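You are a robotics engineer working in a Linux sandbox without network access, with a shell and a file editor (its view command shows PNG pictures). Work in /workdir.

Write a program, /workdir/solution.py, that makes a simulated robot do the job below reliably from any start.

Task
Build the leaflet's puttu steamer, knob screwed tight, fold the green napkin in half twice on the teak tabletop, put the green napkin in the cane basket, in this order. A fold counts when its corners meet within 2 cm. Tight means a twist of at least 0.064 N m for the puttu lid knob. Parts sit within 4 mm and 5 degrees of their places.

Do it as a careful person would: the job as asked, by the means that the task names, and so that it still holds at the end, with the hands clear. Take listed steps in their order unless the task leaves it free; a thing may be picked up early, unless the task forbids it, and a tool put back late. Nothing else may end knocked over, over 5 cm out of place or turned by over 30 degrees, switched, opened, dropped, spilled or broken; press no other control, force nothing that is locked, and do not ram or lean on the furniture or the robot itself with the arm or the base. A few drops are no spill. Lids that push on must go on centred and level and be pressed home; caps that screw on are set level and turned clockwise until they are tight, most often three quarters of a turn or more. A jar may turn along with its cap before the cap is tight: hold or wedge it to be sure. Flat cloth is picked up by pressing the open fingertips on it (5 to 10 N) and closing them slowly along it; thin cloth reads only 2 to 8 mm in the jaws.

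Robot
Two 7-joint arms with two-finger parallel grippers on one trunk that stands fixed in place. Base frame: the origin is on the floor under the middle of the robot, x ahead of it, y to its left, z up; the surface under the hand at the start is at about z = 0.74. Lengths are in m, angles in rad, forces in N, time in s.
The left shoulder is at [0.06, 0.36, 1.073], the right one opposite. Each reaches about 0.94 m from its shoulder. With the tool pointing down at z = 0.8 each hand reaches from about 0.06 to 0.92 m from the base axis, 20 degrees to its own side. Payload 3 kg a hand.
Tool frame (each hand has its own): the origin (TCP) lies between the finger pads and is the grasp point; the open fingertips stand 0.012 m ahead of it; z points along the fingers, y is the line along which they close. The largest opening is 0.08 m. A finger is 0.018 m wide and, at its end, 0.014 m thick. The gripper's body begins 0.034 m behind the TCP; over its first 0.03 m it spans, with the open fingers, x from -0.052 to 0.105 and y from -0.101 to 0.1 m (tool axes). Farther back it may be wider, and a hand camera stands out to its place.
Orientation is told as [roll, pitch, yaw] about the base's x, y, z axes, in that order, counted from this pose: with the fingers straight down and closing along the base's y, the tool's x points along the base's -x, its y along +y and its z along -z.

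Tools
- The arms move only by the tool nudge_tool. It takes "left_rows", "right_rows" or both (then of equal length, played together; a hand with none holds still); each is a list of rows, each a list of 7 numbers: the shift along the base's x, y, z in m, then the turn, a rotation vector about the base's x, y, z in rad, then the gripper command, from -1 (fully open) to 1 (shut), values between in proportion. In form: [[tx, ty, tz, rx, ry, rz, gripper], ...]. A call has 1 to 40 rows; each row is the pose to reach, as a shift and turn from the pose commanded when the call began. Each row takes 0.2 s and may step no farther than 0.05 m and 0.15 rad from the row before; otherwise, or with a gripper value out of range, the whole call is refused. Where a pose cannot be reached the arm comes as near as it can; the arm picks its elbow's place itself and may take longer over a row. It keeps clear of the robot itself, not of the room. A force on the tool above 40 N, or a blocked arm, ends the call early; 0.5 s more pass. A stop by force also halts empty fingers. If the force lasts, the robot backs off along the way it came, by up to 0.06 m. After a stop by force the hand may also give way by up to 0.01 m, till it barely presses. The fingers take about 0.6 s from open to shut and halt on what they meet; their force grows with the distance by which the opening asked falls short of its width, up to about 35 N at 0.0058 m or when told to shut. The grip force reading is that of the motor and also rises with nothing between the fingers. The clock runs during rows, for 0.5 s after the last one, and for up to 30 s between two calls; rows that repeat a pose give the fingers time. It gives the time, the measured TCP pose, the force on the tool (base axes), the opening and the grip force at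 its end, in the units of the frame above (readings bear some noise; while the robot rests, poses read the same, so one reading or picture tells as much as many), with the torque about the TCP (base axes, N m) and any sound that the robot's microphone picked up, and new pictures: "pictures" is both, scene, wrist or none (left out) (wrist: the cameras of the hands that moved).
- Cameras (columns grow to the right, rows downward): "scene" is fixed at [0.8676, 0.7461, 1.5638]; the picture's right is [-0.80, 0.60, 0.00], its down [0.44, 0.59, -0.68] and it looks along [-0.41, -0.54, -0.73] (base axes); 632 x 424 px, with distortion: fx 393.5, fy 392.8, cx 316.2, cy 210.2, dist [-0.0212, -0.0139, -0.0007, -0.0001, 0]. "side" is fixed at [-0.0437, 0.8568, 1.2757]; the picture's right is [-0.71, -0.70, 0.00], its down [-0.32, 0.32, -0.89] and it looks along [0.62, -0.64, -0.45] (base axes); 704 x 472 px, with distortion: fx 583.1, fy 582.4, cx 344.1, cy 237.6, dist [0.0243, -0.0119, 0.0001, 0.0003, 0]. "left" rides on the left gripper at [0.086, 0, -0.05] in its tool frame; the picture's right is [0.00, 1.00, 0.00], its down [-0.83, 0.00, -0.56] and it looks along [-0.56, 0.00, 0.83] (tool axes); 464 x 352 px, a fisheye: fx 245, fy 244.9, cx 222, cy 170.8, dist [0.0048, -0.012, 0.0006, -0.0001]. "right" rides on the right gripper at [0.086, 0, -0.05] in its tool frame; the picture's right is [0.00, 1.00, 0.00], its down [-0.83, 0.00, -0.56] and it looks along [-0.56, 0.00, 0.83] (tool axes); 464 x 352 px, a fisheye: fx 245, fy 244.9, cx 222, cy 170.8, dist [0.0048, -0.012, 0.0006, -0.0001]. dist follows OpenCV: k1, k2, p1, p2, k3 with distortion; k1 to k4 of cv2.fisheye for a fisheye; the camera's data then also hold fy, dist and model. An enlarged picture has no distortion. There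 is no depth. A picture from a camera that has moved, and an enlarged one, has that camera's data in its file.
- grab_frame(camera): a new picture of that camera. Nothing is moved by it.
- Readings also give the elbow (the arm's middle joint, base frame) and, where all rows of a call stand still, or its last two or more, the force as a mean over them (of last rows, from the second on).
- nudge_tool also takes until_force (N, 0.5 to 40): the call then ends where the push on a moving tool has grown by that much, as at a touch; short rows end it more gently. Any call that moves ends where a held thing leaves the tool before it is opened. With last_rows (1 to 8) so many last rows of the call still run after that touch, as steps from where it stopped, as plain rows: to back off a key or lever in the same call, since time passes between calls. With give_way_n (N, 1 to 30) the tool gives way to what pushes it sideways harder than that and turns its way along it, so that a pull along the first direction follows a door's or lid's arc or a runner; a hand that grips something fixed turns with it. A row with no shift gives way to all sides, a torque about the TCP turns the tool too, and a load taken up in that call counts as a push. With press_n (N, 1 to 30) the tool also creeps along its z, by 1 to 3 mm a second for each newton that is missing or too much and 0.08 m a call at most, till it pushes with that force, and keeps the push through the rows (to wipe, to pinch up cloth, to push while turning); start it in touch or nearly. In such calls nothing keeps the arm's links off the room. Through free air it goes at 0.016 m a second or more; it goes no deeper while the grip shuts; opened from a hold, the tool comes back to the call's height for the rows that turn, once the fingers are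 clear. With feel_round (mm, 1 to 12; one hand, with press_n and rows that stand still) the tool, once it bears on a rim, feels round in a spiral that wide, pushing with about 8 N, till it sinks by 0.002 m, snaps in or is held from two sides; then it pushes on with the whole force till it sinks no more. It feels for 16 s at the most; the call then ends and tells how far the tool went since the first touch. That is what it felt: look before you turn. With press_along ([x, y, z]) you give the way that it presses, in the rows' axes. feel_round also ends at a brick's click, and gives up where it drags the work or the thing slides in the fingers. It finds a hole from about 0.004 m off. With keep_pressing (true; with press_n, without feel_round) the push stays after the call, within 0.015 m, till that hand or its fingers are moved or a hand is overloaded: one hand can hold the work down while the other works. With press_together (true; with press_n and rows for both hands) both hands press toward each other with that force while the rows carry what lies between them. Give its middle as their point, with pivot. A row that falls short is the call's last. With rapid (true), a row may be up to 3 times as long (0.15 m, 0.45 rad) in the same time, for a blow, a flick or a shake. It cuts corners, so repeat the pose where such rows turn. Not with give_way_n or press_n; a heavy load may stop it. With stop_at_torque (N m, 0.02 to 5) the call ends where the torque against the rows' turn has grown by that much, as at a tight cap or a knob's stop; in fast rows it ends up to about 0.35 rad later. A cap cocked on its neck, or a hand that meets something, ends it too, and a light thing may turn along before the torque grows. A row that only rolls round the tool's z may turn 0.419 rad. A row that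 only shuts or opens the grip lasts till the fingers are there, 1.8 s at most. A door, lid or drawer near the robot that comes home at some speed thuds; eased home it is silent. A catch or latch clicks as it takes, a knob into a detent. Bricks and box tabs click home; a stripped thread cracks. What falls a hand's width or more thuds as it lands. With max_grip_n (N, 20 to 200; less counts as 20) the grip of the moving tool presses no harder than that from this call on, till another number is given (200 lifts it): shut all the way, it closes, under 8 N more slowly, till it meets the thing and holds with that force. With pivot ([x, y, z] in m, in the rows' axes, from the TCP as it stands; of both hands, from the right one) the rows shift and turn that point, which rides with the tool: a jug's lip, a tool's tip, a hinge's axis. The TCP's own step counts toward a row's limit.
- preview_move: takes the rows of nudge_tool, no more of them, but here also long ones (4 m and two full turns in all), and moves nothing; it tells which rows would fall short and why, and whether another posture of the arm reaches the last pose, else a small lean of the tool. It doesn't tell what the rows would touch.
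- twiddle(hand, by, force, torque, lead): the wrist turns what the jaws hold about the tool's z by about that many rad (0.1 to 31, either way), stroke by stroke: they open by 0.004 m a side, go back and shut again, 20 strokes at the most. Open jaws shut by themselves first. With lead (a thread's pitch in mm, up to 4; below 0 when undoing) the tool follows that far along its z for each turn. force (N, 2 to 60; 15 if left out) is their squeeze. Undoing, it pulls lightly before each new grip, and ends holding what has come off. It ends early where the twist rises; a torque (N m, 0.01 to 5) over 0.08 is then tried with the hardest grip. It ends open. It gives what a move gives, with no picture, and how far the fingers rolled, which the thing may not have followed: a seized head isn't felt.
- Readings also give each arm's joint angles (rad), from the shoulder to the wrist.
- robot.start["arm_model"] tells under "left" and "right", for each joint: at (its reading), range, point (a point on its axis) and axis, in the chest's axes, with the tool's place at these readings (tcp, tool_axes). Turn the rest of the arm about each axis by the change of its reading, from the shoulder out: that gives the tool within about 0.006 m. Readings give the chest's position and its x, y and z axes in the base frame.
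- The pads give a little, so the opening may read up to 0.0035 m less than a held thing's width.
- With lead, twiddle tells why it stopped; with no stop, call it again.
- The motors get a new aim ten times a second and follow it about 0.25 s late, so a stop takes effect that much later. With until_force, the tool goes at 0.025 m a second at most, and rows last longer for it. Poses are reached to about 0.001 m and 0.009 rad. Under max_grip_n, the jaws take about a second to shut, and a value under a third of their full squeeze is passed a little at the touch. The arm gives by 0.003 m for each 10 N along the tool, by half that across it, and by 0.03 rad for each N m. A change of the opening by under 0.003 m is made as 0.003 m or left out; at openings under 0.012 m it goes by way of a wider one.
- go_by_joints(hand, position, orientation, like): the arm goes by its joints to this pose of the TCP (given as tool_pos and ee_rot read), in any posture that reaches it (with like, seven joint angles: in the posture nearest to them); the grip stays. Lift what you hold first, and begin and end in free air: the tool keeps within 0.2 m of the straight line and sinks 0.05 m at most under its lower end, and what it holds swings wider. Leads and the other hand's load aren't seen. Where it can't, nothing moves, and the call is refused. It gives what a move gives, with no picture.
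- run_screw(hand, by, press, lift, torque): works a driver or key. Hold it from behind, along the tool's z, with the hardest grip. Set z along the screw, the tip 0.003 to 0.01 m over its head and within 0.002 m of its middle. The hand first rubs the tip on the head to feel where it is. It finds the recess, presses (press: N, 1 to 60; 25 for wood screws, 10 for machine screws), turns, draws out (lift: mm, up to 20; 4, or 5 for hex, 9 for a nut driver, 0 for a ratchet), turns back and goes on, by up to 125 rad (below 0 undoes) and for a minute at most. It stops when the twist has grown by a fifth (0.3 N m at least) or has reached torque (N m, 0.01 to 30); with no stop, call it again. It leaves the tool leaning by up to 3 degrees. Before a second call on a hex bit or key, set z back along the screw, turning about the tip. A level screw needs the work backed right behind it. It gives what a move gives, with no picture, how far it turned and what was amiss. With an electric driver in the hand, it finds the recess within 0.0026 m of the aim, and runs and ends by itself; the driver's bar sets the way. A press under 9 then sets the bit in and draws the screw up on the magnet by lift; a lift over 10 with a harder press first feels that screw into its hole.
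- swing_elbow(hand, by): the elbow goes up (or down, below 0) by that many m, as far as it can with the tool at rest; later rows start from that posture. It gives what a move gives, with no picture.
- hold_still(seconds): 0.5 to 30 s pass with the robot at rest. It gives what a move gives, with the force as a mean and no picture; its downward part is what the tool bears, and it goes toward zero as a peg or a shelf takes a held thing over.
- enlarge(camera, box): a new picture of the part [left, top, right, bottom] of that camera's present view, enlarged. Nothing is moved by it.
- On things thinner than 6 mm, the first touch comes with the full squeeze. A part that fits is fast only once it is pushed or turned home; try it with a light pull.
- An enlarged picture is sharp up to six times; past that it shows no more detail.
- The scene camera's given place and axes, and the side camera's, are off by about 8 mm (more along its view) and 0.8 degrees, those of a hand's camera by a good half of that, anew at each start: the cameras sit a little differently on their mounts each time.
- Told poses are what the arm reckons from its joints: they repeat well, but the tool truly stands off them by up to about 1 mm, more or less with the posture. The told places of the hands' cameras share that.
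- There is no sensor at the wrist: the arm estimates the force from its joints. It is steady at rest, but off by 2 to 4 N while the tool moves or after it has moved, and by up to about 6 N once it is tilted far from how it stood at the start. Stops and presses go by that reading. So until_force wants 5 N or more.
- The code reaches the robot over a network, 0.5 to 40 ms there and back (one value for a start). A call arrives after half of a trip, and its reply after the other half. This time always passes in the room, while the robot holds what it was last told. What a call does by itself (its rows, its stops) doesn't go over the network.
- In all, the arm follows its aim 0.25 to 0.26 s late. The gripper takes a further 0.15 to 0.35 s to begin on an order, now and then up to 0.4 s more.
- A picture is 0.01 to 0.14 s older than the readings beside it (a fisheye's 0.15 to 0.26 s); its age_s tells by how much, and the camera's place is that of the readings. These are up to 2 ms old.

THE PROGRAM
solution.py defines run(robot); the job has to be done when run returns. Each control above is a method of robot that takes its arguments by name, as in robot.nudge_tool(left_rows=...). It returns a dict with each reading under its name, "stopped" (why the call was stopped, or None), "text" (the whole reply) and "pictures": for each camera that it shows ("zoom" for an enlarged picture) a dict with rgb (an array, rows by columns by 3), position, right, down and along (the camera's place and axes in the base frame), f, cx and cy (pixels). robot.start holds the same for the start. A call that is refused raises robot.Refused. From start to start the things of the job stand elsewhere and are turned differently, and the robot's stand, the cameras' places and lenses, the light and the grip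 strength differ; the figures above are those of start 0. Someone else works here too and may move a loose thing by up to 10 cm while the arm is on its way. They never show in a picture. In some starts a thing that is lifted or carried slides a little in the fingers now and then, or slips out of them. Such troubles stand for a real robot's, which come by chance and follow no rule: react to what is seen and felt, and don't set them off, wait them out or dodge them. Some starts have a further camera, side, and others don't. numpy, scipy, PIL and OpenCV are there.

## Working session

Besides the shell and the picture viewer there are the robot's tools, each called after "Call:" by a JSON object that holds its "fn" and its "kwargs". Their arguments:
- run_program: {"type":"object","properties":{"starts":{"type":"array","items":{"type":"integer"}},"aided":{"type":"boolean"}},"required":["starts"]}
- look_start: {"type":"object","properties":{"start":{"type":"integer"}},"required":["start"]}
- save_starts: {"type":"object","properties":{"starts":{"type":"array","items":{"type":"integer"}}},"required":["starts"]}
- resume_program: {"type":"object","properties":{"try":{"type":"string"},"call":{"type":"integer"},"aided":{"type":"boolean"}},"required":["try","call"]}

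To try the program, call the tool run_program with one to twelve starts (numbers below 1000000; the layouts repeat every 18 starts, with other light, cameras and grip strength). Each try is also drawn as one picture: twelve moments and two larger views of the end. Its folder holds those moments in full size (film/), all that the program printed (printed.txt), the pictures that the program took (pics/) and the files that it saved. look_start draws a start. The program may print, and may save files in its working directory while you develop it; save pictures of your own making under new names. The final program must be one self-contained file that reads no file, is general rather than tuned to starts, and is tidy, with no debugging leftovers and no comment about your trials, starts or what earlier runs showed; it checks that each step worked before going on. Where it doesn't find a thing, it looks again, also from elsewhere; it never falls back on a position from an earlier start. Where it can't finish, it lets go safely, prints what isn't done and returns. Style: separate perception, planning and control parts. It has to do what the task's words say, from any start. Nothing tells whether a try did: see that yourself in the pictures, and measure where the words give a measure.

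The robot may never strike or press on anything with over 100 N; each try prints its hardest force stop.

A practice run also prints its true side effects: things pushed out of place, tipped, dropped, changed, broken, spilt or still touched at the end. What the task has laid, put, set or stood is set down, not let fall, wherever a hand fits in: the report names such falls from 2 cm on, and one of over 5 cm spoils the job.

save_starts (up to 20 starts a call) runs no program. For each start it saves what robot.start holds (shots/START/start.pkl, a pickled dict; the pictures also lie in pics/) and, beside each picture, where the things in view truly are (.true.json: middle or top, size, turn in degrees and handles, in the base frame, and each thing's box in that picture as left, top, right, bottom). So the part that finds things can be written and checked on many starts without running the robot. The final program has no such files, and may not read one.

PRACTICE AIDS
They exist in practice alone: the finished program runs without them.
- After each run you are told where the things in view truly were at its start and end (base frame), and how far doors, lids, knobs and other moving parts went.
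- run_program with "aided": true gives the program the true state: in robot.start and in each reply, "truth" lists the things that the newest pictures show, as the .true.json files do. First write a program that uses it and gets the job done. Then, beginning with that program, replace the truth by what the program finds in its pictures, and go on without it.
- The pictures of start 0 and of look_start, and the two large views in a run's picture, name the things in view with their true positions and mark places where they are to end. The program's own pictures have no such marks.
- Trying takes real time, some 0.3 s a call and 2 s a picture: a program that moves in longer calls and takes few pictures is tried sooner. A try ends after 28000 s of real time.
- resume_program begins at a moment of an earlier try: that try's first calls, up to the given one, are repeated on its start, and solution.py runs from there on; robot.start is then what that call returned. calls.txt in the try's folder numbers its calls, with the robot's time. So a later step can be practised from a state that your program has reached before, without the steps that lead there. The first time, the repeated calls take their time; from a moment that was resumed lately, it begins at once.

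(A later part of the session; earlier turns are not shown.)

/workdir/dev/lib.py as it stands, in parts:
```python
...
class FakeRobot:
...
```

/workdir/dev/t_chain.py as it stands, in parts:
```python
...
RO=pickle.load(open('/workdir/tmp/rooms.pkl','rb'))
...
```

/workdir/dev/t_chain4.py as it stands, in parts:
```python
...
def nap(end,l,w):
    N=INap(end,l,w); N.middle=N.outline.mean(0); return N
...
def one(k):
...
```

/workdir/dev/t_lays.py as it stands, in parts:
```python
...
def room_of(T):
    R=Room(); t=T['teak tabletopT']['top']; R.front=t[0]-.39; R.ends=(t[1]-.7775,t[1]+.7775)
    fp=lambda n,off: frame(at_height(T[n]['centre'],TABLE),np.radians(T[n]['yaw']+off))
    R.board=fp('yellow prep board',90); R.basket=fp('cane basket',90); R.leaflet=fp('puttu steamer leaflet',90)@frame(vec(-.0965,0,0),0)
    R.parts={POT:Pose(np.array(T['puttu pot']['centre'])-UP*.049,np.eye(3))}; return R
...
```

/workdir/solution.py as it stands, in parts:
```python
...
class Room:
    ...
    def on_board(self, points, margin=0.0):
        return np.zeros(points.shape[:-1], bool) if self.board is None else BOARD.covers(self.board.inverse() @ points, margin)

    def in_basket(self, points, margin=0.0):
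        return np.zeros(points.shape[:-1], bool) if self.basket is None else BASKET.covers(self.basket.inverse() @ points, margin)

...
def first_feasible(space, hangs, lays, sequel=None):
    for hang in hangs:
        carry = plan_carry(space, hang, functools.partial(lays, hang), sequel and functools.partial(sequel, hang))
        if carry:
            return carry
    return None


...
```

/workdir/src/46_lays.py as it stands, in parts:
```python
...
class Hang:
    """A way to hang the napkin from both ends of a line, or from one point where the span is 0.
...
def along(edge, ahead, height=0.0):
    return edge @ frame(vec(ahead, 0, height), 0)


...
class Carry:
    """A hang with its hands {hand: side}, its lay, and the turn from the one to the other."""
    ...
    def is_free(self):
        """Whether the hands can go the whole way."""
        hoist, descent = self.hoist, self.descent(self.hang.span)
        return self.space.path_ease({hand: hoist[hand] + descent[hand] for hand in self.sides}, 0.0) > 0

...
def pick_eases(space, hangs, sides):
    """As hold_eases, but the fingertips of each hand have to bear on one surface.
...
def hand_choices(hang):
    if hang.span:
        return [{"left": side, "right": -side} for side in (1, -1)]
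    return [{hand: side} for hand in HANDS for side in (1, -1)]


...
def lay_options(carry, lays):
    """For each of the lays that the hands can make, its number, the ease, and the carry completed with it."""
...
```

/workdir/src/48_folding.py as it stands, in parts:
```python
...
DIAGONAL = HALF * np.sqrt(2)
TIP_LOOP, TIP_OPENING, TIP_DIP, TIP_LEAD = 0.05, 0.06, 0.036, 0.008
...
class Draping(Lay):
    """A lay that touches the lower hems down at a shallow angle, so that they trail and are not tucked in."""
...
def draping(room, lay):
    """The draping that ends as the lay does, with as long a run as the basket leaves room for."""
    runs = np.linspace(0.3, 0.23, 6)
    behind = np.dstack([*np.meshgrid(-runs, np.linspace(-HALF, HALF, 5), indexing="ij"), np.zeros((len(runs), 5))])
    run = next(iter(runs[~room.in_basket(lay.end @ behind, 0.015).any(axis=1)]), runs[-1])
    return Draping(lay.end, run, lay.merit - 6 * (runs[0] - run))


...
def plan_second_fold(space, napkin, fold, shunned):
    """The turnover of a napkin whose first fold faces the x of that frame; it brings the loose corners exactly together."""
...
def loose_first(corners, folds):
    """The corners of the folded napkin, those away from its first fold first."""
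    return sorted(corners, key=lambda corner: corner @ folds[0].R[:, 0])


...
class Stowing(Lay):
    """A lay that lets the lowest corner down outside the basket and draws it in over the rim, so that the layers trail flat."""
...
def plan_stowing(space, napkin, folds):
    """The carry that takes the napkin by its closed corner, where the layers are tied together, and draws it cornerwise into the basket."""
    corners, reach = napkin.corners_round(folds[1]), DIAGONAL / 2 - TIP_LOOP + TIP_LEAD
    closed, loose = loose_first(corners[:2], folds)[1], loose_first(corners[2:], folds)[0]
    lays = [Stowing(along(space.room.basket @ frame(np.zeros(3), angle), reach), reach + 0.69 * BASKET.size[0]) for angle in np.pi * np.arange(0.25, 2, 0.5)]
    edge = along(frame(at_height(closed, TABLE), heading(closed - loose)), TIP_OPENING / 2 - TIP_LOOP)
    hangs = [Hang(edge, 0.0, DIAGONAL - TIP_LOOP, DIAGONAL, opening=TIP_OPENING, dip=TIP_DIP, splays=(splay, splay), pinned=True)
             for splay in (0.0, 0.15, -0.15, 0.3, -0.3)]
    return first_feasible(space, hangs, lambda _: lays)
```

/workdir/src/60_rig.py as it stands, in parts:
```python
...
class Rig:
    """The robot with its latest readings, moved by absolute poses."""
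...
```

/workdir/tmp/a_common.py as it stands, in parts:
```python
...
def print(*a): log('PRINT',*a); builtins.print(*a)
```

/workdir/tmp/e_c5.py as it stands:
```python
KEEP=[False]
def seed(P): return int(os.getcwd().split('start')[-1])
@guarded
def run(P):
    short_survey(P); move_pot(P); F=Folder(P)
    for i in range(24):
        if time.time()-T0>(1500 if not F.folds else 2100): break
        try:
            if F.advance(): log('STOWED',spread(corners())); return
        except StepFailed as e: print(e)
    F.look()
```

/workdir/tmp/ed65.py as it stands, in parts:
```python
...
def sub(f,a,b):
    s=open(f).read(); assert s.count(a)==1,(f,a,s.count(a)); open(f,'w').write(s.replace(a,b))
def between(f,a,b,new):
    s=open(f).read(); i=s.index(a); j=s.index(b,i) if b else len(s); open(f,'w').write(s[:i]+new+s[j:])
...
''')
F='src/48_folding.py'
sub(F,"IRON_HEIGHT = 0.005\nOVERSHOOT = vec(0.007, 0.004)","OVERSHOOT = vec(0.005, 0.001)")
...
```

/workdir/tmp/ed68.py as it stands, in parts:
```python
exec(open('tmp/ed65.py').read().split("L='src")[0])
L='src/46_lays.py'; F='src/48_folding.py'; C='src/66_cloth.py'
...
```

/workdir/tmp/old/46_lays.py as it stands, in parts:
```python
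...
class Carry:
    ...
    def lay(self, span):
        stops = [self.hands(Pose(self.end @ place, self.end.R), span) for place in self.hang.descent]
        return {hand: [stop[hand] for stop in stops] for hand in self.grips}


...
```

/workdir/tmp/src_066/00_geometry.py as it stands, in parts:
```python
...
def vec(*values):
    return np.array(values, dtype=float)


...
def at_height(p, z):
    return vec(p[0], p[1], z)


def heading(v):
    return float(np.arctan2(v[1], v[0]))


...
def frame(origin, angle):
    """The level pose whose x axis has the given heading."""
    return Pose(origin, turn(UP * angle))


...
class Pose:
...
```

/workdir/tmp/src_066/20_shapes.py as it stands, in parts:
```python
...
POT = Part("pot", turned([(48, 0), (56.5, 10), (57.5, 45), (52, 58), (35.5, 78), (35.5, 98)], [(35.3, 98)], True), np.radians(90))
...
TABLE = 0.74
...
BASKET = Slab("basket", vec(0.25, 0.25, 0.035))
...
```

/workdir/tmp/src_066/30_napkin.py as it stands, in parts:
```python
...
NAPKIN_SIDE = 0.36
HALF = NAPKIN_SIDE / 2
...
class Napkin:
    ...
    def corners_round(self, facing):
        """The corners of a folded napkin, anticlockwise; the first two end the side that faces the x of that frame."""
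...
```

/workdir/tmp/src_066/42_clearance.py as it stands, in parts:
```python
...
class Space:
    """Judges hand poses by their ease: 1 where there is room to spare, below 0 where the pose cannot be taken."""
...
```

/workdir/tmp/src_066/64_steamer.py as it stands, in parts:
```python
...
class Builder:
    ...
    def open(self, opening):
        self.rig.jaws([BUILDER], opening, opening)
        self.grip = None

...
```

```bash
cd /workdir; cat > tmp/t13.py <<'EOF'
exec(open('/workdir/dev/t_chain4.py').read().split("def one(k):\n    T=RO")[0])
k=13; T=RO[k]; R=room_of(T); arms=Rig(FakeRobot(0)).arms
R.parts={POT:Pose(at_height(R.board.p+vec(.0,.25,0),TABLE),np.eye(3))}; S=Space(arms,R)
print(R.front,R.basket.p,np.degrees(heading(R.basket.R[:,0])),R.board.p)
f1=frame(vec(R.front+.21,-.04,TABLE),np.radians(-105)); N=nap(f1,HALF-.002,NAPKIN_SIDE)
F2=plan_second_fold(S,N,f1,[]); folds=[f1,F2.fold]; N=nap(along(F2.fold,-.02),HALF,HALF-.002)
corners, reach = N.corners_round(folds[1]), DIAGONAL / 2 - TIP_LOOP + TIP_LEAD
closed, loose = loose_first(corners[:2], folds)[1], loose_first(corners[2:], folds)[0]
print(closed,loose)
lays = [Stowing(along(R.basket @ frame(np.zeros(3), angle), reach), reach + 0.69 * BASKET.size[0]) for angle in np.pi * np.arange(0.25, 2, 0.5)]
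edge = along(frame(at_height(closed, TABLE), heading(closed - loose)), TIP_OPENING / 2 - TIP_LOOP)
for splay in (0,.15,-.15,.3,-.3):
    h=Hang(edge, 0.0, DIAGONAL - TIP_LOOP, DIAGONAL, opening=TIP_OPENING, dip=TIP_DIP, splays=(splay, splay), pinned=True)
    for sides in hand_choices(h):
        e=pick_eases(S,[h],sides)[0]; print(splay,sides,round(e,2),end=' ')
        if e>0: print([(i,round(x,2),c.is_free()) for i,x,c in lay_options(Carry(S,h,sides),lays)],end='')
        print()
EOF
python tmp/t13.py; cat src/42_clearance.py | sed -n 1,184p
```

```text
0.29500000000000004 [ 0.469 -0.217  0.74 ] -13.000000000000002 [0.496 0.441 0.74 ]
[ 0.5015 -0.0665  0.74  ] [0.3737 0.152  0.74  ]
0 {'left': 1} -0.46 
0 {'left': -1} -0.46 
0 {'right': 1} -0.46 
0 {'right': -1} -0.46 
0.15 {'left': 1} -0.28 
0.15 {'left': -1} -0.62 
0.15 {'right': 1} -0.28 
0.15 {'right': -1} -0.62 
-0.15 {'left': 1} -0.62 
-0.15 {'left': -1} -0.28 
-0.15 {'right': 1} -0.62 
-0.15 {'right': -1} -0.28 
0.3 {'left': 1} -0.28 
0.3 {'left': -1} -1.0 
0.3 {'right': 1} -0.28 
0.3 {'right': -1} -1.0 
-0.3 {'left': 1} -0.65 
-0.3 {'left': -1} -1.0 
-0.3 {'right': 1} -0.65 
-0.3 {'right': -1} -1.0 
# ---------------------------------------------------------------------------
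# Planning: room for the hand and the arm
# ---------------------------------------------------------------------------

ARM_BALLS = 8


def hand_boxes(opening):
    """The gripper as boxes (low corner, high corner) in the tool frame; the four of the fingers come first."""
    half = opening / 2
    boxes = []
    for side in (-1, 1):
        boxes.append([(-0.009, side * half, -0.008), (0.009, side * (half + 0.014), FINGERTIP)])
        boxes.append([(-0.011, side * half, -0.034), (0.011, side * (half + 0.027), -0.008)])
    boxes += [[(-0.03, -0.102, -0.11), (0.03, 0.102, -0.034)], [(-0.053, -0.04, -0.11), (0.107, 0.04, -0.034)],
              [(-0.06, -0.06, -0.25), (0.06, 0.06, -0.11)]]
    return np.sort(np.array(boxes), axis=1)


def hand_clearance(poses, boxes, points, most=0.03):
    """For each pose, the least distance from the boxes to the points."""
    room = np.full(len(poses), most)
    middles, halves = boxes.mean(axis=1).astype(np.float32), (np.diff(boxes, axis=1)[:, 0] / 2).astype(np.float32)
    for i, pose in enumerate(poses):
        local = ((points - pose.p) @ pose.R).astype(np.float32)
        local = local[((local > boxes[:, 0].min(axis=0) - most) & (local < boxes[:, 1].max(axis=0) + most)).all(axis=1)]
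        if len(local):
            outside = np.abs(local[:, None] - middles) - halves
            room[i] = min(most, (norm(np.maximum(outside, 0)) + np.minimum(outside.max(axis=2), 0)).min())
    return room


def arm_balls(arm, joints):
    """The arm from the elbow to the fingers as balls, the hand's last: centres for each row of joint angles, and radii."""
    p, R, points, axes = arm.forward(joints)
    elbow, wrist, side = points[:, 3], points[:, 4], axes[:, 5]
    balls = [(wrist + share * (elbow - wrist) + offset * side, radius) for share, offset, radius in (
        (1.0, 0.0, 0.075), (0.75, 0.0, 0.075), (0.5, 0.02, 0.062), (0.25, 0.05, 0.062), (0.0, 0.065, 0.062), (0.0, -0.025, 0.062))]
    balls += [(p + R @ vec(*place), radius) for *place, radius in (
        (0, 0, -0.24, 0.055), (0, 0, -0.18, 0.055), (0, 0.035, -0.125, 0.05), (0, -0.035, -0.125, 0.05),
        (0, 0, -0.07, 0.038), (0, 0.07, -0.07, 0.038), (0, -0.07, -0.07, 0.038), (0.086, 0, -0.055, 0.026),
        (0, 0.03, -0.012, 0.022), (0, -0.03, -0.012, 0.022))]
    return np.stack([centre for centre, _ in balls], axis=1), np.array([radius for _, radius in balls])


def gap_between(first, second):
    """The least gap between two sets of balls, row by row."""
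    (a, a_radii), (b, b_radii) = first, second
    return (norm(a[:, :, None] - b[:, None]) - a_radii[:, None] - b_radii).min(axis=(1, 2))


class Space:
    """Judges hand poses by their ease: 1 where there is room to spare, below 0 where the pose cannot be taken."""

    def __init__(self, arms, room, without=()):
        self.arms, self.room = arms, room
        self.points = room.obstacles(without)
        self.tree = cKDTree(self.points)

    def parked(self, hand):
        return Pose(vec(0.4, 0.55, 1.13) if hand == "left" else vec(0.38, self.room.ends[0] + 0.18, 1.05), pointing_down())

    def hand_room(self, poses, opening, most=0.03):
        boxes = hand_boxes(opening)
        corners = np.array([corner for box in boxes[4:] for corner in itertools.product(*box.T)])
        corners = np.array([pose @ corners for pose in poses])
        to_room = np.minimum(corners[..., 2] - self.room.floor(corners), self.room.to_walls(corners) - 0.02).min(axis=1)
        return np.minimum(hand_clearance(poses, boxes, self.points, most), to_room)

    def arm_room(self, hand, joints):
        centres, radii = arm_balls(self.arms[hand], joints)
        to_things = np.minimum(self.tree.query(centres, distance_upper_bound=0.15)[0], centres[..., 2] - TABLE)
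        return (np.minimum(self.room.to_walls(centres), to_things) - radii)[:, :ARM_BALLS].min(axis=1)

    def ease(self, hand, poses, opening, berth=0.012):
        """The ease of each pose, and the joint angles for it."""
        joints, margin = self.arms[hand].solve(poses)
        ease = np.minimum((margin - 0.02) / 0.15, self.arm_room(hand, joints) / 0.03).clip(None, 1)
        open_ones = np.flatnonzero(ease > 0)
        if len(open_ones):
            room = self.hand_room([poses[i] for i in open_ones], opening, berth + 0.002)
            ease[open_ones] = np.minimum(ease[open_ones], (room - 0.002) / berth)
        return ease, joints

    def mutual_ease(self, joints, least_gap=-0.002):
        """The ease that the two arms leave each other, for rows of joint angles {hand: rows}."""
        return ((gap_between(*(arm_balls(self.arms[hand], joints[hand]) for hand in HANDS)) - least_gap) / 0.03).clip(None, 1)

    def lone_ease(self, hand, poses, opening, berth=0.012):
        """As ease, while the other hand is parked."""
        ease, joints = self.ease(hand, poses, opening, berth)
        idle = self.arms[other(hand)].solve([self.parked(other(hand))])[0]
        return np.minimum(ease, self.mutual_ease({hand: joints, other(hand): idle}, 0.012)), joints

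    def path_ease(self, paths, opening):
        """The least ease along the paths {hand: poses}, which are to be followed without a change of posture."""
        solved = {hand: (self.ease if len(paths) == 2 else self.lone_ease)(hand, path, opening) for hand, path in paths.items()}
        joints = {hand: rows for hand, (_, rows) in solved.items()}
        if max(np.abs(np.diff(rows, axis=0)).max() for rows in joints.values()) > 1.5:
            return -1.0
        return min([ease.min() for ease, _ in solved.values()] + ([self.mutual_ease(joints).min()] if len(paths) == 2 else []))

    def relaxed(self, hand, pose, least_lean=0.0):
        """The pose leaned so that the wrist is within easy reach and before the shelf; the higher the hand, the more it may lean."""
        shoulder = self.arms[hand].shoulder
        outward = level(pose.p - shoulder)
        wrist = shoulder + unit(outward) * np.clip(norm(outward), 0.36, 0.7 - 0.35 * max(0.0, pose.p[2] - 1.0))
        if pose.p[2] > SHELF_UNDERSIDE - 0.42:
            wrist[0] = min(wrist[0], self.room.front + SHELF_SETBACK - 0.14)
        lean = level(pose.p - wrist) / 0.22
        most = np.clip(4 * (pose.p[2] - TABLE - 0.04), least_lean, 0.8)
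        return pose.nudged(np.r_[0, 0, 0, np.cross(unit(lean), UP) * min(norm(lean), most)])

    def lifted(self, hand, pose, height):
        """The pose raised to at least that height, and kept off the shoulder, where the arm could not fold enough."""
        rise = max(0.0, height - pose.p[2])
        outward = level(pose.p - 0.2 * pose.axis - self.arms[hand].shoulder)
        return pose.shifted(UP * rise + unit(outward) * np.clip(0.33 - norm(outward), 0, rise / 2))

    def is_short_way(self, hand, start, goal, joints):
        """Whether the hand can go straight to a near goal with room to spare, and the arm's posture has not strayed."""
        if norm(goal.p - start.p) > 0.2 or norm(turn_vector(goal.R @ start.R.T)) > 2.2:
            return False
        ease, angles = self.lone_ease(hand, [start.blend(goal, share) for share in np.linspace(0, 1, 12)], FULL_OPENING, 0.02)
        return ease[1:-1].min() > 0.5 and np.abs(np.diff(np.r_[[joints], angles], axis=0)).max() < 0.4

    def route(self, hand, start, goal, opening):
        """The lowest poses over start and goal between which the arm can swing by its joints."""
        arm, routes = self.arms[hand], []
        for height in np.arange(0.88, 1.2, 0.06):
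            ends = [self.lifted(hand, pose, height) for pose in (start, goal)]
            joints, margins = arm.solve(ends)
            between = np.linspace(*joints, 14)[1:-1]
            poses = [Pose(p, R) for p, R in zip(*arm.forward(between)[:2])]
            room = min(self.arm_room(hand, between).min(), self.hand_room(poses, opening, 0.05).min())
            routes.append((min(room, 0.04) - (margins[1] < 0) - 0.5 * (margins[0] < 0), ends))
            if routes[-1][0] >= 0.04:
                break
        return max(routes, key=lambda route: route[0])[1]


# ---------------------------------------------------------------------------
# Planning: where to look from
# ---------------------------------------------------------------------------

LOOKER = "left"
ALL_ROUND = np.arange(24) * np.pi / 12


def viewpoint(point, distance, yaw, elevation, above_axis=0.2):
    """The tool pose from which the hand camera sees the point a little above its axis, clear of the fingers."""
    R = turn(UP * yaw) @ turn(vec(0, elevation - np.pi / 2 + CAMERA_SLANT - above_axis, 0)) @ FINGERS_DOWN
    sight = vec(-np.sin(CAMERA_SLANT - above_axis), 0, np.cos(CAMERA_SLANT - above_axis))
    return Pose(point - R @ (distance * sight + CAMERA_MOUNT), R)


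def sight_angles(tool, points):
    """The angles (to the right, downward) at which the hand camera sees the points."""
    local = (tool.inverse() @ points - CAMERA_MOUNT) @ turn(vec(0, -CAMERA_SLANT, 0))
    off_axis = np.arctan2(norm(local[:, :2]), local[:, 2])
    return unit(local[:, 1::-1] * (1, -1)) * off_axis[:, None]


def share_in_sight(tool, points):
    right, down = sight_angles(tool, points).T
    return np.mean((np.abs(right) < 0.85) & (down > -0.67) & (down < 0.28))


def plan_look(space, joints, points, distances, elevations, yaws):
    """The easiest pose from which the looking hand sees the points; joints are its present angles."""
    middle = (points.min(axis=0) + points.max(axis=0)) / 2
    options = list(itertools.product(enumerate(distances), enumerate(elevations), yaws))
    poses = [viewpoint(middle, distance, yaw, elevation) for (_, distance), (_, elevation), yaw in options]
    if not poses:
        raise StepFailed("there is no side left from which to look")
    ease, angles = space.lone_ease(LOOKER, poses, FULL_OPENING, 0.025)
    ranks = np.array([first + second for (first, _), (second, _), _ in options])
    shown = np.array([share_in_sight(pose, points) for pose in poses])
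    score = np.where(ease > 0, np.minimum(ease, 0.7) + 3 * shown - 0.1 * ranks - 0.03 * np.abs(angles - joints).max(axis=1), -np.inf)
    if not np.isfinite(score.max()):
        raise StepFailed(f"there is no place from which to look at {np.round(middle, 2)}")
    return poses[np.argmax(score)]
```

```bash
cd /workdir; cat > tmp/ed68b.py <<'EOF'
exec(open('tmp/ed65.py').read().split("L='src")[0])
F='src/48_folding.py'
sub(F,'''    """The draping that ends as the lay does, with as long a run as the basket leaves room for."""''',
'''    """The draping that ends as the lay does, with as long a run as the basket leaves room for.

    The middle of the fold should be left free, since the napkin will be taken there in the end.
    """''')
sub(F,"    return Draping(lay.end, run, lay.merit - 6 * (runs[0] - run))",
"""    middle = lay.end @ vec(0.02, 0, 0)
    return Draping(lay.end, run, lay.merit - 6 * (runs[0] - run) - 1.5 * (room.in_basket(middle, 0.055) | room.on_board(middle, 0.035)))""")
between(F,"    edge = along(frame(at_height(closed, TABLE), heading(closed - loose)), TIP_OPENING","    return first_feasible(space, hangs, lambda _: lays)",
'''    tip = along(frame(at_height(closed, TABLE), heading(closed - loose)), -TIP_LOOP)
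    hangs = [Hang(along(tip @ frame(np.zeros(3), angle), TIP_OPENING / 2), 0.0, DIAGONAL - TIP_LOOP, DIAGONAL,
                  opening=TIP_OPENING, dip=TIP_DIP, splays=(splay, splay), pinned=True)
             for angle in (0.0, 0.35, -0.35, 0.75, -0.75) for splay in (0.0, 0.15, -0.15, 0.3, -0.3)]
''')
EOF
python tmp/ed68b.py; tail -22 src/48_folding.py; dev/build.sh; time python dev/t_chain4.py 13 0 5 15 2>&1 | tail -30; cat tmp/cl_short.py tmp/c_common.py tmp/e_c5.py | dev/exp.sh; python dev/lint.py solution.py | grep UNDEF
```

```text
class Stowing(Lay):
    """A lay that lets the lowest corner down outside the basket and draws it in over the rim, so that the layers trail flat."""

    def stops(self, length):
        onset = [(-0.02, length + 0.05), (-0.015, length + 0.012), (0.04, length - 0.005), (0.085, length - 0.03), (0.14, length - 0.08)]
        return [(x - self.run, z) for x, z in onset] + [(-0.05, 0.07), (-0.02, 0.045)]


def plan_stowing(space, napkin, folds):
    """The carry that takes the napkin by its closed corner, where the layers are tied together, and draws it cornerwise into the basket."""
    corners, reach = napkin.corners_round(folds[1]), DIAGONAL / 2 - TIP_LOOP + TIP_LEAD
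    closed, loose = loose_first(corners[:2], folds)[1], loose_first(corners[2:], folds)[0]
    lays = [Stowing(along(space.room.basket @ frame(np.zeros(3), angle), reach), reach + 0.69 * BASKET.size[0]) for angle in np.pi * np.arange(0.25, 2, 0.5)]
    tip = along(frame(at_height(closed, TABLE), heading(closed - loose)), -TIP_LOOP)
    hangs = [Hang(along(tip @ frame(np.zeros(3), angle), TIP_OPENING / 2), 0.0, DIAGONAL - TIP_LOOP, DIAGONAL,
                  opening=TIP_OPENING, dip=TIP_DIP, splays=(splay, splay), pinned=True)
             for angle in (0.0, 0.35, -0.35, 0.75, -0.75) for splay in (0.0, 0.15, -0.15, 0.3, -0.3)]
    return first_feasible(space, hangs, lambda _: lays)


13 0.295 hem 0>-15(0.40,0.06)P m0.4 e0.2 fl | f1 165>-98(0.21,-0.02) m-0.0 e0.9 3s  ill | f2 -8>-8(0.09,0.06) m0.0 e0.8 (0.15, 0.0) dr0.00  il | st -52>-58(0.22,-0.29) m0.0 e0.6 (0.0, 0.0)  il
 0 0.295 hem 0>0(0.45,0.02)P m0.6 e0.3 fl | f1 -180>-112(0.22,-0.08) m-0.0 e0.9 6s  ill | f2 -22>-23(0.12,0.03) m0.0 e0.9 (0.15, 0.0) dr0.00  il | st -67>-52(0.24,-0.38) m0.0 e0.6 (0.0, 0.0)  ir
 5 0.395 hem 0>-83(0.24,0.06) m-1.4 e0.8 fl | f1 98>98(0.21,0.24) m-0.5 e1.0 7s  ill | f2 -172>-172(0.31,0.19) m0.0 e0.0 (0.15, 0.0) dr0.04  il | st 143>-152(0.18,-0.17) m0.0 e1.0 (0.0, 0.0)  ir
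15 0.245 hem 0>0(0.42,0.20)P m-0.1 e0.2 fl | f1 -180>90(0.25,0.28) m-0.3 e0.8 4s  ill | f2 -0>-0(0.12,0.22) m0.0 e0.9 (0.0, 0.15) dr0.00  il | st 45>77(0.22,-0.07) m0.0 e0.7 (0.0, 0.0)  il
UNDEFINED SAVED in restore 3058
bash: dev/build.sh: No such file or directory

real	0m31.351s
user	0m59.121s
sys	0m0.312s
```

Call:
{"fn": "run_program", "kwargs": {"starts": [270,271,273,274,276,279,282,283,285,286,288,297], "aided": true}}

```text
start 270: the program ran to its end; ended at 418 s after 198 calls; force stops 0; side effects: none; picture: runs/068_start270/film.png
truly, at the start (base frame, m): puttu pot middle [0.541, 0.308, 0.799], turned -25.0 degrees; steam nozzle middle [0.374, 0.277, 0.772], turned 92.0 degrees; sieve disc middle [0.659, 0.395, 0.764], turned 101.0 degrees; puttu cup lid middle [0.563, 0.477, 0.77], turned -167.0 degrees; puttu cup middle [0.405, 0.494, 0.781], turned 59.0 degrees; puttu lid knob middle [0.397, 0.352, 0.759], turned -100.0 degrees; green napkin middle [0.493, -0.021, 0.764], its own corners [[0.524, -0.028, 0.741], [0.47, 0.065, 0.741], [0.427, 0.028, 0.757], [0.575, -0.16, 0.754]], 18% lying open; teak tabletop top [0.685, 0.003, 0.74], turned -90.0 degrees; cane basket top [0.485, -0.307, 0.745], turned -97.0 degrees; yellow prep board middle [0.497, 0.361, 0.745], turned -88.0 degrees; cane basket middle [0.485, -0.307, 0.757], turned -97.0 degrees; puttu steamer leaflet middle [0.845, 0.402, 0.873], turned -75.0 degrees
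truly, at the end (base frame, m): puttu pot middle [0.538, 0.68, 0.789], turned -25.0 degrees; steam nozzle middle [0.374, 0.277, 0.772], turned 92.0 degrees; sieve disc middle [0.659, 0.395, 0.764], turned 101.0 degrees; puttu cup lid middle [0.563, 0.477, 0.77], turned -167.0 degrees; puttu cup middle [0.405, 0.494, 0.781], turned 59.0 degrees; puttu lid knob middle [0.397, 0.352, 0.759], turned -100.0 degrees; green napkin middle [0.587, 0.007, 0.742], its own corners [[0.413, 0.181, 0.749], [0.723, 0.145, 0.741], [0.764, -0.166, 0.741], [0.413, -0.167, 0.743]], 94% lying open; teak tabletop top [0.685, 0.003, 0.74], turned -90.0 degrees; cane basket top [0.485, -0.307, 0.745], turned -97.0 degrees; cane basket middle [0.485, -0.307, 0.757], turned -97.0 degrees
the corners of the first fold do not meet

start 271: the program ran to its end; ended at 505 s after 285 calls; force stops 4, the hardest at 42 N; side effects: none; picture: runs/068_start271/film.png
truly, at the start (base frame, m): puttu pot middle [0.554, 0.43, 0.799], turned -33.0 degrees; steam nozzle middle [0.418, 0.459, 0.772], turned 89.0 degrees; sieve disc middle [0.722, 0.517, 0.761], turned 92.0 degrees; puttu cup lid middle [0.609, 0.65, 0.77], turned -153.0 degrees; puttu cup middle [0.465, 0.614, 0.781], turned 179.0 degrees; puttu lid knob middle [0.409, 0.549, 0.759], turned 89.0 degrees; green napkin middle [0.588, 0.264, 0.764], its own corners [[0.602, 0.251, 0.742], [0.609, 0.36, 0.741], [0.546, 0.337, 0.743], [0.598, 0.12, 0.747]], 18% lying open; teak tabletop top [0.735, 0.203, 0.74], turned -90.0 degrees; cane basket top [0.511, -0.164, 0.745], turned -77.0 degrees; yellow prep board middle [0.544, 0.538, 0.745], turned -91.0 degrees; cane basket middle [0.511, -0.164, 0.757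], turned -77.0 degrees
truly, at the end (base frame, m): puttu pot middle [0.44, 0.848, 0.789], turned -34.0 degrees; steam nozzle middle [0.418, 0.459, 0.772], turned 89.0 degrees; sieve disc middle [0.722, 0.517, 0.761], turned 92.0 degrees; puttu cup lid middle [0.609, 0.65, 0.77], turned -153.0 degrees; puttu cup middle [0.465, 0.614, 0.781], turned 179.0 degrees; puttu lid knob middle [0.409, 0.549, 0.759], turned 89.0 degrees; green napkin middle [0.505, -0.155, 0.748], its own corners [[0.573, -0.052, 0.746], [0.549, -0.049, 0.746], [0.557, -0.053, 0.755], [0.573, -0.054, 0.749]], 27% lying open; teak tabletop top [0.735, 0.203, 0.74], turned -90.0 degrees; cane basket top [0.511, -0.164, 0.745], turned -77.0 degrees; cane basket middle [0.511, -0.164, 0.757], turned -77.0 degrees
the napkin slipped out of the fingers

start 273: the program ran to its end; ended at 488 s after 244 calls; force stops 0; side effects: none; picture: runs/068_start273/film.png
truly, at the start (base frame, m): puttu pot middle [0.482, 0.341, 0.799], turned -89.0 degrees; steam nozzle middle [0.348, 0.291, 0.772], turned -76.0 degrees; sieve disc middle [0.623, 0.361, 0.764], turned 5.0 degrees; puttu cup lid middle [0.543, 0.541, 0.768], turned 137.0 degrees; puttu cup middle [0.367, 0.497, 0.781], turned 173.0 degrees; puttu lid knob middle [0.387, 0.388, 0.759], turned 102.0 degrees; green napkin middle [0.569, 0.015, 0.762], its own corners [[0.592, 0.004, 0.741], [0.597, 0.109, 0.741], [0.552, 0.096, 0.742], [0.497, -0.103, 0.741]], 22% lying open; teak tabletop top [0.685, 0.053, 0.74], turned -90.0 degrees; cane basket top [0.53, -0.283, 0.745], turned -84.0 degrees; yellow prep board middle [0.481, 0.401, 0.745], turned -89.0 degrees; cane basket middle [0.53, -0.283, 0.757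], turned -84.0 degrees
truly, at the end (base frame, m): puttu pot middle [0.393, 0.731, 0.789], turned -90.0 degrees; steam nozzle middle [0.348, 0.291, 0.772], turned -76.0 degrees; sieve disc middle [0.623, 0.361, 0.764], turned 5.0 degrees; puttu cup lid middle [0.543, 0.541, 0.768], turned 137.0 degrees; puttu cup middle [0.367, 0.497, 0.781], turned 173.0 degrees; puttu lid knob middle [0.387, 0.388, 0.759], turned 102.0 degrees; green napkin middle [0.522, 0.028, 0.743], its own corners [[0.713, 0.05, 0.753], [0.375, 0.15, 0.741], [0.377, 0.153, 0.741], [0.716, 0.049, 0.749]], 45% lying open; teak tabletop top [0.685, 0.053, 0.74], turned -90.0 degrees; cane basket top [0.53, -0.283, 0.745], turned -84.0 degrees; cane basket middle [0.53, -0.283, 0.757], turned -84.0 degrees
the corners of the first fold do not meet

start 274: the program ran to its end; ended at 431 s after 201 calls; force stops 0; side effects: none; picture: runs/068_start274/film.png
truly, at the start (base frame, m): puttu pot middle [0.436, 0.377, 0.799], turned -89.0 degrees; steam nozzle middle [0.293, 0.362, 0.772], turned -133.0 degrees; sieve disc middle [0.595, 0.319, 0.764], turned 137.0 degrees; puttu cup lid middle [0.579, 0.486, 0.77], turned -108.0 degrees; puttu cup middle [0.362, 0.573, 0.781], turned 54.0 degrees; puttu lid knob middle [0.3, 0.446, 0.759], turned 91.0 degrees; green napkin middle [0.431, 0.057, 0.762], its own corners [[0.456, 0.057, 0.741], [0.423, 0.158, 0.741], [0.382, 0.112, 0.771], [0.447, -0.089, 0.741]], 23% lying open; teak tabletop top [0.635, 0.103, 0.74], turned -90.0 degrees; cane basket top [0.417, -0.27, 0.745], turned -77.0 degrees; yellow prep board middle [0.435, 0.437, 0.745], turned -89.0 degrees; puttu steamer leaflet middle [0.785, 0.503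, 0.873], turned -97.0 degrees; cane basket middle [0.417, -0.27, 0.757], turned -77.0 degrees
truly, at the end (base frame, m): puttu pot middle [0.521, 0.767, 0.789], turned -89.0 degrees; steam nozzle middle [0.293, 0.362, 0.772], turned -133.0 degrees; sieve disc middle [0.595, 0.319, 0.764], turned 137.0 degrees; puttu cup lid middle [0.579, 0.486, 0.77], turned -108.0 degrees; puttu cup middle [0.362, 0.573, 0.781], turned 54.0 degrees; puttu lid knob middle [0.3, 0.446, 0.759], turned 91.0 degrees; green napkin middle [0.499, 0.061, 0.742], its own corners [[0.712, 0.185, 0.746], [0.622, -0.123, 0.76], [0.29, -0.061, 0.752], [0.367, 0.243, 0.741]], 94% lying open; teak tabletop top [0.635, 0.103, 0.74], turned -90.0 degrees; cane basket top [0.417, -0.27, 0.745], turned -77.0 degrees; cane basket middle [0.417, -0.27, 0.757], turned -77.0 degrees

start 276: the program ran to its end; ended at 481 s after 270 calls; force stops 0; side effects: none; picture: runs/068_start276/film.png
truly, at the start (base frame, m): puttu pot middle [0.529, 0.281, 0.799], turned 168.0 degrees; steam nozzle middle [0.344, 0.236, 0.772], turned 178.0 degrees; sieve disc middle [0.643, 0.299, 0.764], turned 45.0 degrees; puttu cup lid middle [0.604, 0.462, 0.77], turned 48.0 degrees; puttu cup middle [0.43, 0.474, 0.781], turned -150.0 degrees; puttu lid knob middle [0.367, 0.347, 0.759], turned -88.0 degrees; green napkin middle [0.537, -0.062, 0.766], its own corners [[0.569, -0.07, 0.74], [0.563, 0.037, 0.741], [0.505, 0.014, 0.749], [0.549, -0.2, 0.756]], 22% lying open; teak tabletop top [0.685, 0.003, 0.74], turned -90.0 degrees; cane basket top [0.482, -0.298, 0.745], turned -86.0 degrees; yellow prep board middle [0.484, 0.35, 0.745], turned -94.0 degrees; cane basket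 middle [0.482, -0.298, 0.757], turned -86.0 degrees; puttu steamer leaflet middle [0.913, 0.323, 0.873], turned -79.0 degrees
truly, at the end (base frame, m): puttu pot middle [0.562, 0.68, 0.789], turned 168.0 degrees; steam nozzle middle [0.344, 0.236, 0.772], turned 178.0 degrees; sieve disc middle [0.643, 0.299, 0.764], turned 45.0 degrees; puttu cup lid middle [0.604, 0.462, 0.77], turned 48.0 degrees; puttu cup middle [0.43, 0.474, 0.781], turned -150.0 degrees; puttu lid knob middle [0.367, 0.347, 0.759], turned -88.0 degrees; green napkin middle [0.489, -0.282, 0.749], its own corners [[0.409, -0.213, 0.759], [0.407, -0.202, 0.755], [0.406, -0.188, 0.747], [0.426, -0.192, 0.76]], 27% lying open; teak tabletop top [0.685, 0.003, 0.74], turned -90.0 degrees; cane basket top [0.484, -0.297, 0.745], turned -87.0 degrees; cane basket middle [0.484, -0.297, 0.757], turned -87.0 degrees

start 279: the program ran to its end; ended at 482 s after 281 calls; force stops 0; side effects: none; picture: runs/068_start279/film.png
truly, at the start (base frame, m): puttu pot middle [0.572, 0.367, 0.799], turned 49.0 degrees; steam nozzle middle [0.427, 0.366, 0.772], turned 94.0 degrees; sieve disc middle [0.71, 0.441, 0.764], turned 108.0 degrees; puttu cup lid middle [0.626, 0.566, 0.77], turned -162.0 degrees; puttu cup middle [0.486, 0.523, 0.781], turned -176.0 degrees; puttu lid knob middle [0.378, 0.434, 0.759], turned -135.0 degrees; green napkin middle [0.516, 0.071, 0.76], its own corners [[0.542, 0.069, 0.741], [0.518, 0.167, 0.741], [0.463, 0.123, 0.759], [0.549, -0.071, 0.741]], 21% lying open; teak tabletop top [0.735, 0.103, 0.74], turned -90.0 degrees; cane basket top [0.532, -0.24, 0.745], turned -88.0 degrees; yellow prep board middle [0.546, 0.455, 0.745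], turned -86.0 degrees; cane basket middle [0.532, -0.24, 0.757], turned -88.0 degrees
truly, at the end (base frame, m): puttu pot middle [0.44, 0.785, 0.789], turned 48.0 degrees; steam nozzle middle [0.427, 0.366, 0.772], turned 94.0 degrees; sieve disc middle [0.71, 0.441, 0.764], turned 108.0 degrees; puttu cup lid middle [0.626, 0.566, 0.77], turned -162.0 degrees; puttu cup middle [0.486, 0.523, 0.781], turned -176.0 degrees; puttu lid knob middle [0.378, 0.434, 0.759], turned -135.0 degrees; green napkin middle [0.528, -0.249, 0.749], its own corners [[0.452, -0.32, 0.769], [0.435, -0.318, 0.757], [0.452, -0.313, 0.745], [0.494, -0.292, 0.746]], 25% lying open; teak tabletop top [0.735, 0.103, 0.74], turned -90.0 degrees; cane basket top [0.532, -0.24, 0.745], turned -88.0 degrees; cane basket middle [0.532, -0.24, 0.757], turned -88.0 degrees

start 282: the program ran to its end; ended at 549 s after 334 calls; force stops 2, the hardest at 46 N; side effects: none; picture: runs/068_start282/film.png
truly, at the start (base frame, m): puttu pot middle [0.471, 0.278, 0.799], turned 174.0 degrees; steam nozzle middle [0.28, 0.29, 0.772], turned -165.0 degrees; sieve disc middle [0.613, 0.263, 0.761], turned -156.0 degrees; puttu cup lid middle [0.592, 0.365, 0.77], turned -89.0 degrees; puttu cup middle [0.4, 0.495, 0.781], turned -113.0 degrees; puttu lid knob middle [0.264, 0.491, 0.754], turned 38.0 degrees; green napkin middle [0.526, 0.031, 0.764], its own corners [[0.553, 0.036, 0.741], [0.48, 0.116, 0.745], [0.478, 0.102, 0.751], [0.563, -0.119, 0.741]], 23% lying open; teak tabletop top [0.635, 0.053, 0.74], turned -90.0 degrees; cane basket top [0.431, -0.327, 0.745], turned -90.0 degrees; yellow prep board middle [0.445, 0.402, 0.745], turned -90.0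 degrees; cane basket middle [0.431, -0.327, 0.757], turned -90.0 degrees
truly, at the end (base frame, m): puttu pot middle [0.509, 0.733, 0.789], turned 175.0 degrees; steam nozzle middle [0.28, 0.29, 0.772], turned -165.0 degrees; sieve disc middle [0.613, 0.263, 0.761], turned -156.0 degrees; puttu cup lid middle [0.592, 0.365, 0.77], turned -89.0 degrees; puttu cup middle [0.4, 0.495, 0.781], turned -113.0 degrees; puttu lid knob middle [0.264, 0.491, 0.754], turned 38.0 degrees; green napkin middle [0.428, -0.329, 0.749], its own corners [[0.352, -0.239, 0.746], [0.354, -0.237, 0.747], [0.333, -0.256, 0.748], [0.345, -0.253, 0.766]], 27% lying open; teak tabletop top [0.635, 0.053, 0.74], turned -90.0 degrees; cane basket top [0.431, -0.329, 0.745], turned -89.0 degrees; cane basket middle [0.431, -0.329, 0.757], turned -89.0 degrees
a hand did not get to its place (stopped in row 3 (right hand): the force on the tool passed its limit at 46 N (the readings are from after the stop); the commanded pose is now the measured one)
a hand did not get to its place (stopped in row 3 (right hand): the force on the tool passed its limit at 40 N (the readings are from after the stop); the commanded pose is now the measured one)
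a layer stayed on the table

start 283: the program ran to its end; ended at 391 s after 179 calls; force stops 0; side effects: none; picture: runs/068_start283/film.png
truly, at the start (base frame, m): puttu pot middle [0.502, 0.342, 0.799], turned 16.0 degrees; steam nozzle middle [0.346, 0.318, 0.772], turned -48.0 degrees; sieve disc middle [0.624, 0.39, 0.764], turned -156.0 degrees; puttu cup lid middle [0.618, 0.549, 0.77], turned -38.0 degrees; puttu cup middle [0.325, 0.561, 0.781], turned 98.0 degrees; puttu lid knob middle [0.396, 0.593, 0.752], turned 5.0 degrees; green napkin middle [0.551, 0.118, 0.766], its own corners [[0.583, 0.115, 0.741], [0.552, 0.223, 0.741], [0.504, 0.175, 0.768], [0.573, -0.035, 0.746]], 19% lying open; teak tabletop top [0.685, 0.103, 0.74], turned -90.0 degrees; cane basket top [0.469, -0.217, 0.745], turned -103.0 degrees; yellow prep board middle [0.496, 0.441, 0.745], turned -88.0 degrees; cane basket middle [0.469, -0.217, 0.757], turned -103.0 degrees; puttu steamer leaflet middle [0.851, 0.479, 0.873], turned -106.0 degrees
truly, at the end (base frame, m): puttu pot middle [0.513, 0.771, 0.789], turned 17.0 degrees; steam nozzle middle [0.346, 0.318, 0.772], turned -48.0 degrees; sieve disc middle [0.624, 0.39, 0.764], turned -156.0 degrees; puttu cup lid middle [0.618, 0.549, 0.77], turned -38.0 degrees; puttu cup middle [0.325, 0.561, 0.781], turned 98.0 degrees; puttu lid knob middle [0.396, 0.593, 0.752], turned 5.0 degrees; green napkin middle [0.687, 0.069, 0.744], its own corners [[0.608, 0.277, 0.751], [0.507, -0.056, 0.748], [0.674, -0.108, 0.742], [0.775, 0.182, 0.746]], 61% lying open; teak tabletop top [0.685, 0.103, 0.74], turned -90.0 degrees; cane basket top [0.469, -0.217, 0.745], turned -103.0 degrees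; cane basket middle [0.469, -0.217, 0.757], turned -103.0 degrees
a pinch came up empty

start 285: the program ran to its end; ended at 667 s after 358 calls; force stops 0; side effects: none; picture: runs/068_start285/film.png
truly, at the start (base frame, m): puttu pot middle [0.472, 0.388, 0.799], turned 10.0 degrees; steam nozzle middle [0.31, 0.431, 0.772], turned -10.0 degrees; sieve disc middle [0.597, 0.576, 0.764], turned 146.0 degrees; puttu cup lid middle [0.499, 0.593, 0.77], turned 10.0 degrees; puttu cup middle [0.282, 0.604, 0.781], turned 26.0 degrees; puttu lid knob middle [0.519, 0.509, 0.759], turned 87.0 degrees; green napkin middle [0.551, 0.16, 0.759], its own corners [[0.571, 0.157, 0.741], [0.549, 0.264, 0.741], [0.488, 0.208, 0.754], [0.574, 0.016, 0.741]], 23% lying open; teak tabletop top [0.635, 0.153, 0.74], turned -90.0 degrees; cane basket top [0.441, -0.157, 0.745], turned -58.0 degrees; yellow prep board middle [0.445, 0.507, 0.745], turned -80.0 degrees; cane basket middle [0.441, -0.157, 0.757], turned -58.0 degrees
truly, at the end (base frame, m): puttu pot middle [0.419, 0.823, 0.789], turned 2.0 degrees; steam nozzle middle [0.31, 0.431, 0.772], turned -10.0 degrees; sieve disc middle [0.597, 0.576, 0.764], turned 146.0 degrees; puttu cup lid middle [0.499, 0.593, 0.77], turned 10.0 degrees; puttu cup middle [0.282, 0.604, 0.781], turned 26.0 degrees; puttu lid knob middle [0.519, 0.509, 0.759], turned 87.0 degrees; green napkin middle [0.411, 0.219, 0.744], its own corners [[0.32, 0.137, 0.742], [0.343, 0.146, 0.766], [0.324, 0.147, 0.741], [0.323, 0.136, 0.742]], 26% lying open; teak tabletop top [0.635, 0.153, 0.74], turned -90.0 degrees; cane basket top [0.441, -0.157, 0.745], turned -58.0 degrees; cane basket middle [0.441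, -0.157, 0.757], turned -58.0 degrees
a layer stayed on the table

start 286: the program ran to its end; ended at 465 s after 263 calls; force stops 0; side effects: none; picture: runs/068_start286/film.png
truly, at the start (base frame, m): puttu pot middle [0.469, 0.363, 0.799], turned 178.0 degrees; steam nozzle middle [0.336, 0.349, 0.772], turned -133.0 degrees; sieve disc middle [0.649, 0.443, 0.764], turned 110.0 degrees; puttu cup lid middle [0.576, 0.571, 0.77], turned 149.0 degrees; puttu cup middle [0.404, 0.566, 0.781], turned -74.0 degrees; puttu lid knob middle [0.32, 0.468, 0.759], turned -145.0 degrees; green napkin middle [0.502, 0.125, 0.765], its own corners [[0.527, 0.111, 0.741], [0.502, 0.224, 0.741], [0.442, 0.183, 0.774], [0.534, -0.044, 0.743]], 21% lying open; teak tabletop top [0.685, 0.103, 0.74], turned -90.0 degrees; cane basket top [0.502, -0.266, 0.745], turned -87.0 degrees; yellow prep board middle [0.489, 0.456, 0.745], turned -87.0 degrees; cane basket middle [0.502, -0.266, 0.757], turned -87.0 degrees; puttu steamer leaflet middle [0.822, 0.495, 0.873], turned -87.0 degrees
truly, at the end (base frame, m): puttu pot middle [0.508, 0.785, 0.789], turned 178.0 degrees; steam nozzle middle [0.336, 0.349, 0.772], turned -133.0 degrees; sieve disc middle [0.649, 0.443, 0.764], turned 110.0 degrees; puttu cup lid middle [0.576, 0.571, 0.77], turned 149.0 degrees; puttu cup middle [0.404, 0.566, 0.781], turned -74.0 degrees; puttu lid knob middle [0.32, 0.468, 0.759], turned -145.0 degrees; green napkin middle [0.502, -0.265, 0.749], its own corners [[0.434, -0.177, 0.749], [0.439, -0.162, 0.747], [0.404, -0.183, 0.752], [0.396, -0.2, 0.746]], 27% lying open; teak tabletop top [0.685, 0.103, 0.74], turned -90.0 degrees; cane basket top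 [0.502, -0.266, 0.745], turned -87.0 degrees; cane basket middle [0.502, -0.266, 0.757], turned -87.0 degrees
Fold 2 is not neat and has to be made again.
Fold 1 is not neat and has to be made again.
a pinch came up empty

start 288: the program ran to its end; ended at 531 s after 309 calls; force stops 1, the hardest at 40 N; side effects: none; picture: runs/068_start288/film.png
truly, at the start (base frame, m): puttu pot middle [0.541, 0.308, 0.799], turned -25.0 degrees; steam nozzle middle [0.374, 0.277, 0.772], turned 92.0 degrees; sieve disc middle [0.659, 0.395, 0.764], turned 101.0 degrees; puttu cup lid middle [0.563, 0.477, 0.77], turned -167.0 degrees; puttu cup middle [0.405, 0.494, 0.781], turned 59.0 degrees; puttu lid knob middle [0.397, 0.352, 0.759], turned -100.0 degrees; green napkin middle [0.493, -0.021, 0.764], its own corners [[0.524, -0.028, 0.741], [0.47, 0.065, 0.741], [0.427, 0.028, 0.757], [0.575, -0.16, 0.754]], 18% lying open; teak tabletop top [0.685, 0.003, 0.74], turned -90.0 degrees; cane basket top [0.485, -0.307, 0.745], turned -97.0 degrees; cane basket middle [0.485, -0.307, 0.757], turned -97.0 degrees; yellow prep board middle [0.497, 0.361, 0.745], turned -88.0 degrees; puttu steamer leaflet middle [0.845, 0.402, 0.873], turned -75.0 degrees
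truly, at the end (base frame, m): puttu pot middle [0.541, 0.689, 0.789], turned -25.0 degrees; steam nozzle middle [0.374, 0.277, 0.772], turned 92.0 degrees; sieve disc middle [0.659, 0.395, 0.764], turned 101.0 degrees; puttu cup lid middle [0.563, 0.477, 0.77], turned -167.0 degrees; puttu cup middle [0.405, 0.494, 0.781], turned 59.0 degrees; puttu lid knob middle [0.397, 0.352, 0.759], turned -100.0 degrees; green napkin middle [0.486, -0.289, 0.749], its own corners [[0.408, -0.189, 0.751], [0.429, -0.183, 0.752], [0.421, -0.202, 0.76], [0.424, -0.195, 0.757]], 28% lying open; teak tabletop top [0.685, 0.003, 0.74], turned -90.0 degrees; cane basket top [0.485, -0.307, 0.745], turned -97.0 degrees; cane basket middle [0.485, -0.307, 0.757], turned -97.0 degrees

start 297: the program ran to its end; ended at 483 s after 282 calls; force stops 3, the hardest at 40 N; side effects: none; picture: runs/068_start297/film.png
truly, at the start (base frame, m): puttu pot middle [0.572, 0.367, 0.799], turned 49.0 degrees; steam nozzle middle [0.427, 0.366, 0.772], turned 94.0 degrees; sieve disc middle [0.71, 0.441, 0.764], turned 108.0 degrees; puttu cup lid middle [0.626, 0.566, 0.77], turned -162.0 degrees; puttu cup middle [0.486, 0.523, 0.781], turned -176.0 degrees; puttu lid knob middle [0.378, 0.434, 0.759], turned -135.0 degrees; green napkin middle [0.516, 0.071, 0.76], its own corners [[0.542, 0.069, 0.741], [0.518, 0.167, 0.741], [0.463, 0.123, 0.759], [0.549, -0.071, 0.741]], 21% lying open; teak tabletop top [0.735, 0.103, 0.74], turned -90.0 degrees; cane basket top [0.532, -0.24, 0.745], turned -88.0 degrees; yellow prep board middle [0.546, 0.455, 0.745], turned -86.0 degrees; cane basket middle [0.532, -0.24, 0.757], turned -88.0 degrees
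truly, at the end (base frame, m): puttu pot middle [0.439, 0.786, 0.789], turned 49.0 degrees; steam nozzle middle [0.427, 0.366, 0.772], turned 94.0 degrees; sieve disc middle [0.71, 0.441, 0.764], turned 108.0 degrees; puttu cup lid middle [0.626, 0.566, 0.77], turned -162.0 degrees; puttu cup middle [0.486, 0.523, 0.781], turned -176.0 degrees; puttu lid knob middle [0.378, 0.434, 0.759], turned -135.0 degrees; green napkin middle [0.548, -0.258, 0.749], its own corners [[0.487, -0.351, 0.755], [0.486, -0.355, 0.756], [0.483, -0.358, 0.757], [0.492, -0.355, 0.752]], 25% lying open; teak tabletop top [0.735, 0.103, 0.74], turned -90.0 degrees; cane basket top [0.532, -0.24, 0.745], turned -88.0 degrees; cane basket middle [0.532, -0.24, 0.757], turned -88.0 degrees
the napkin slipped out of the fingers
```

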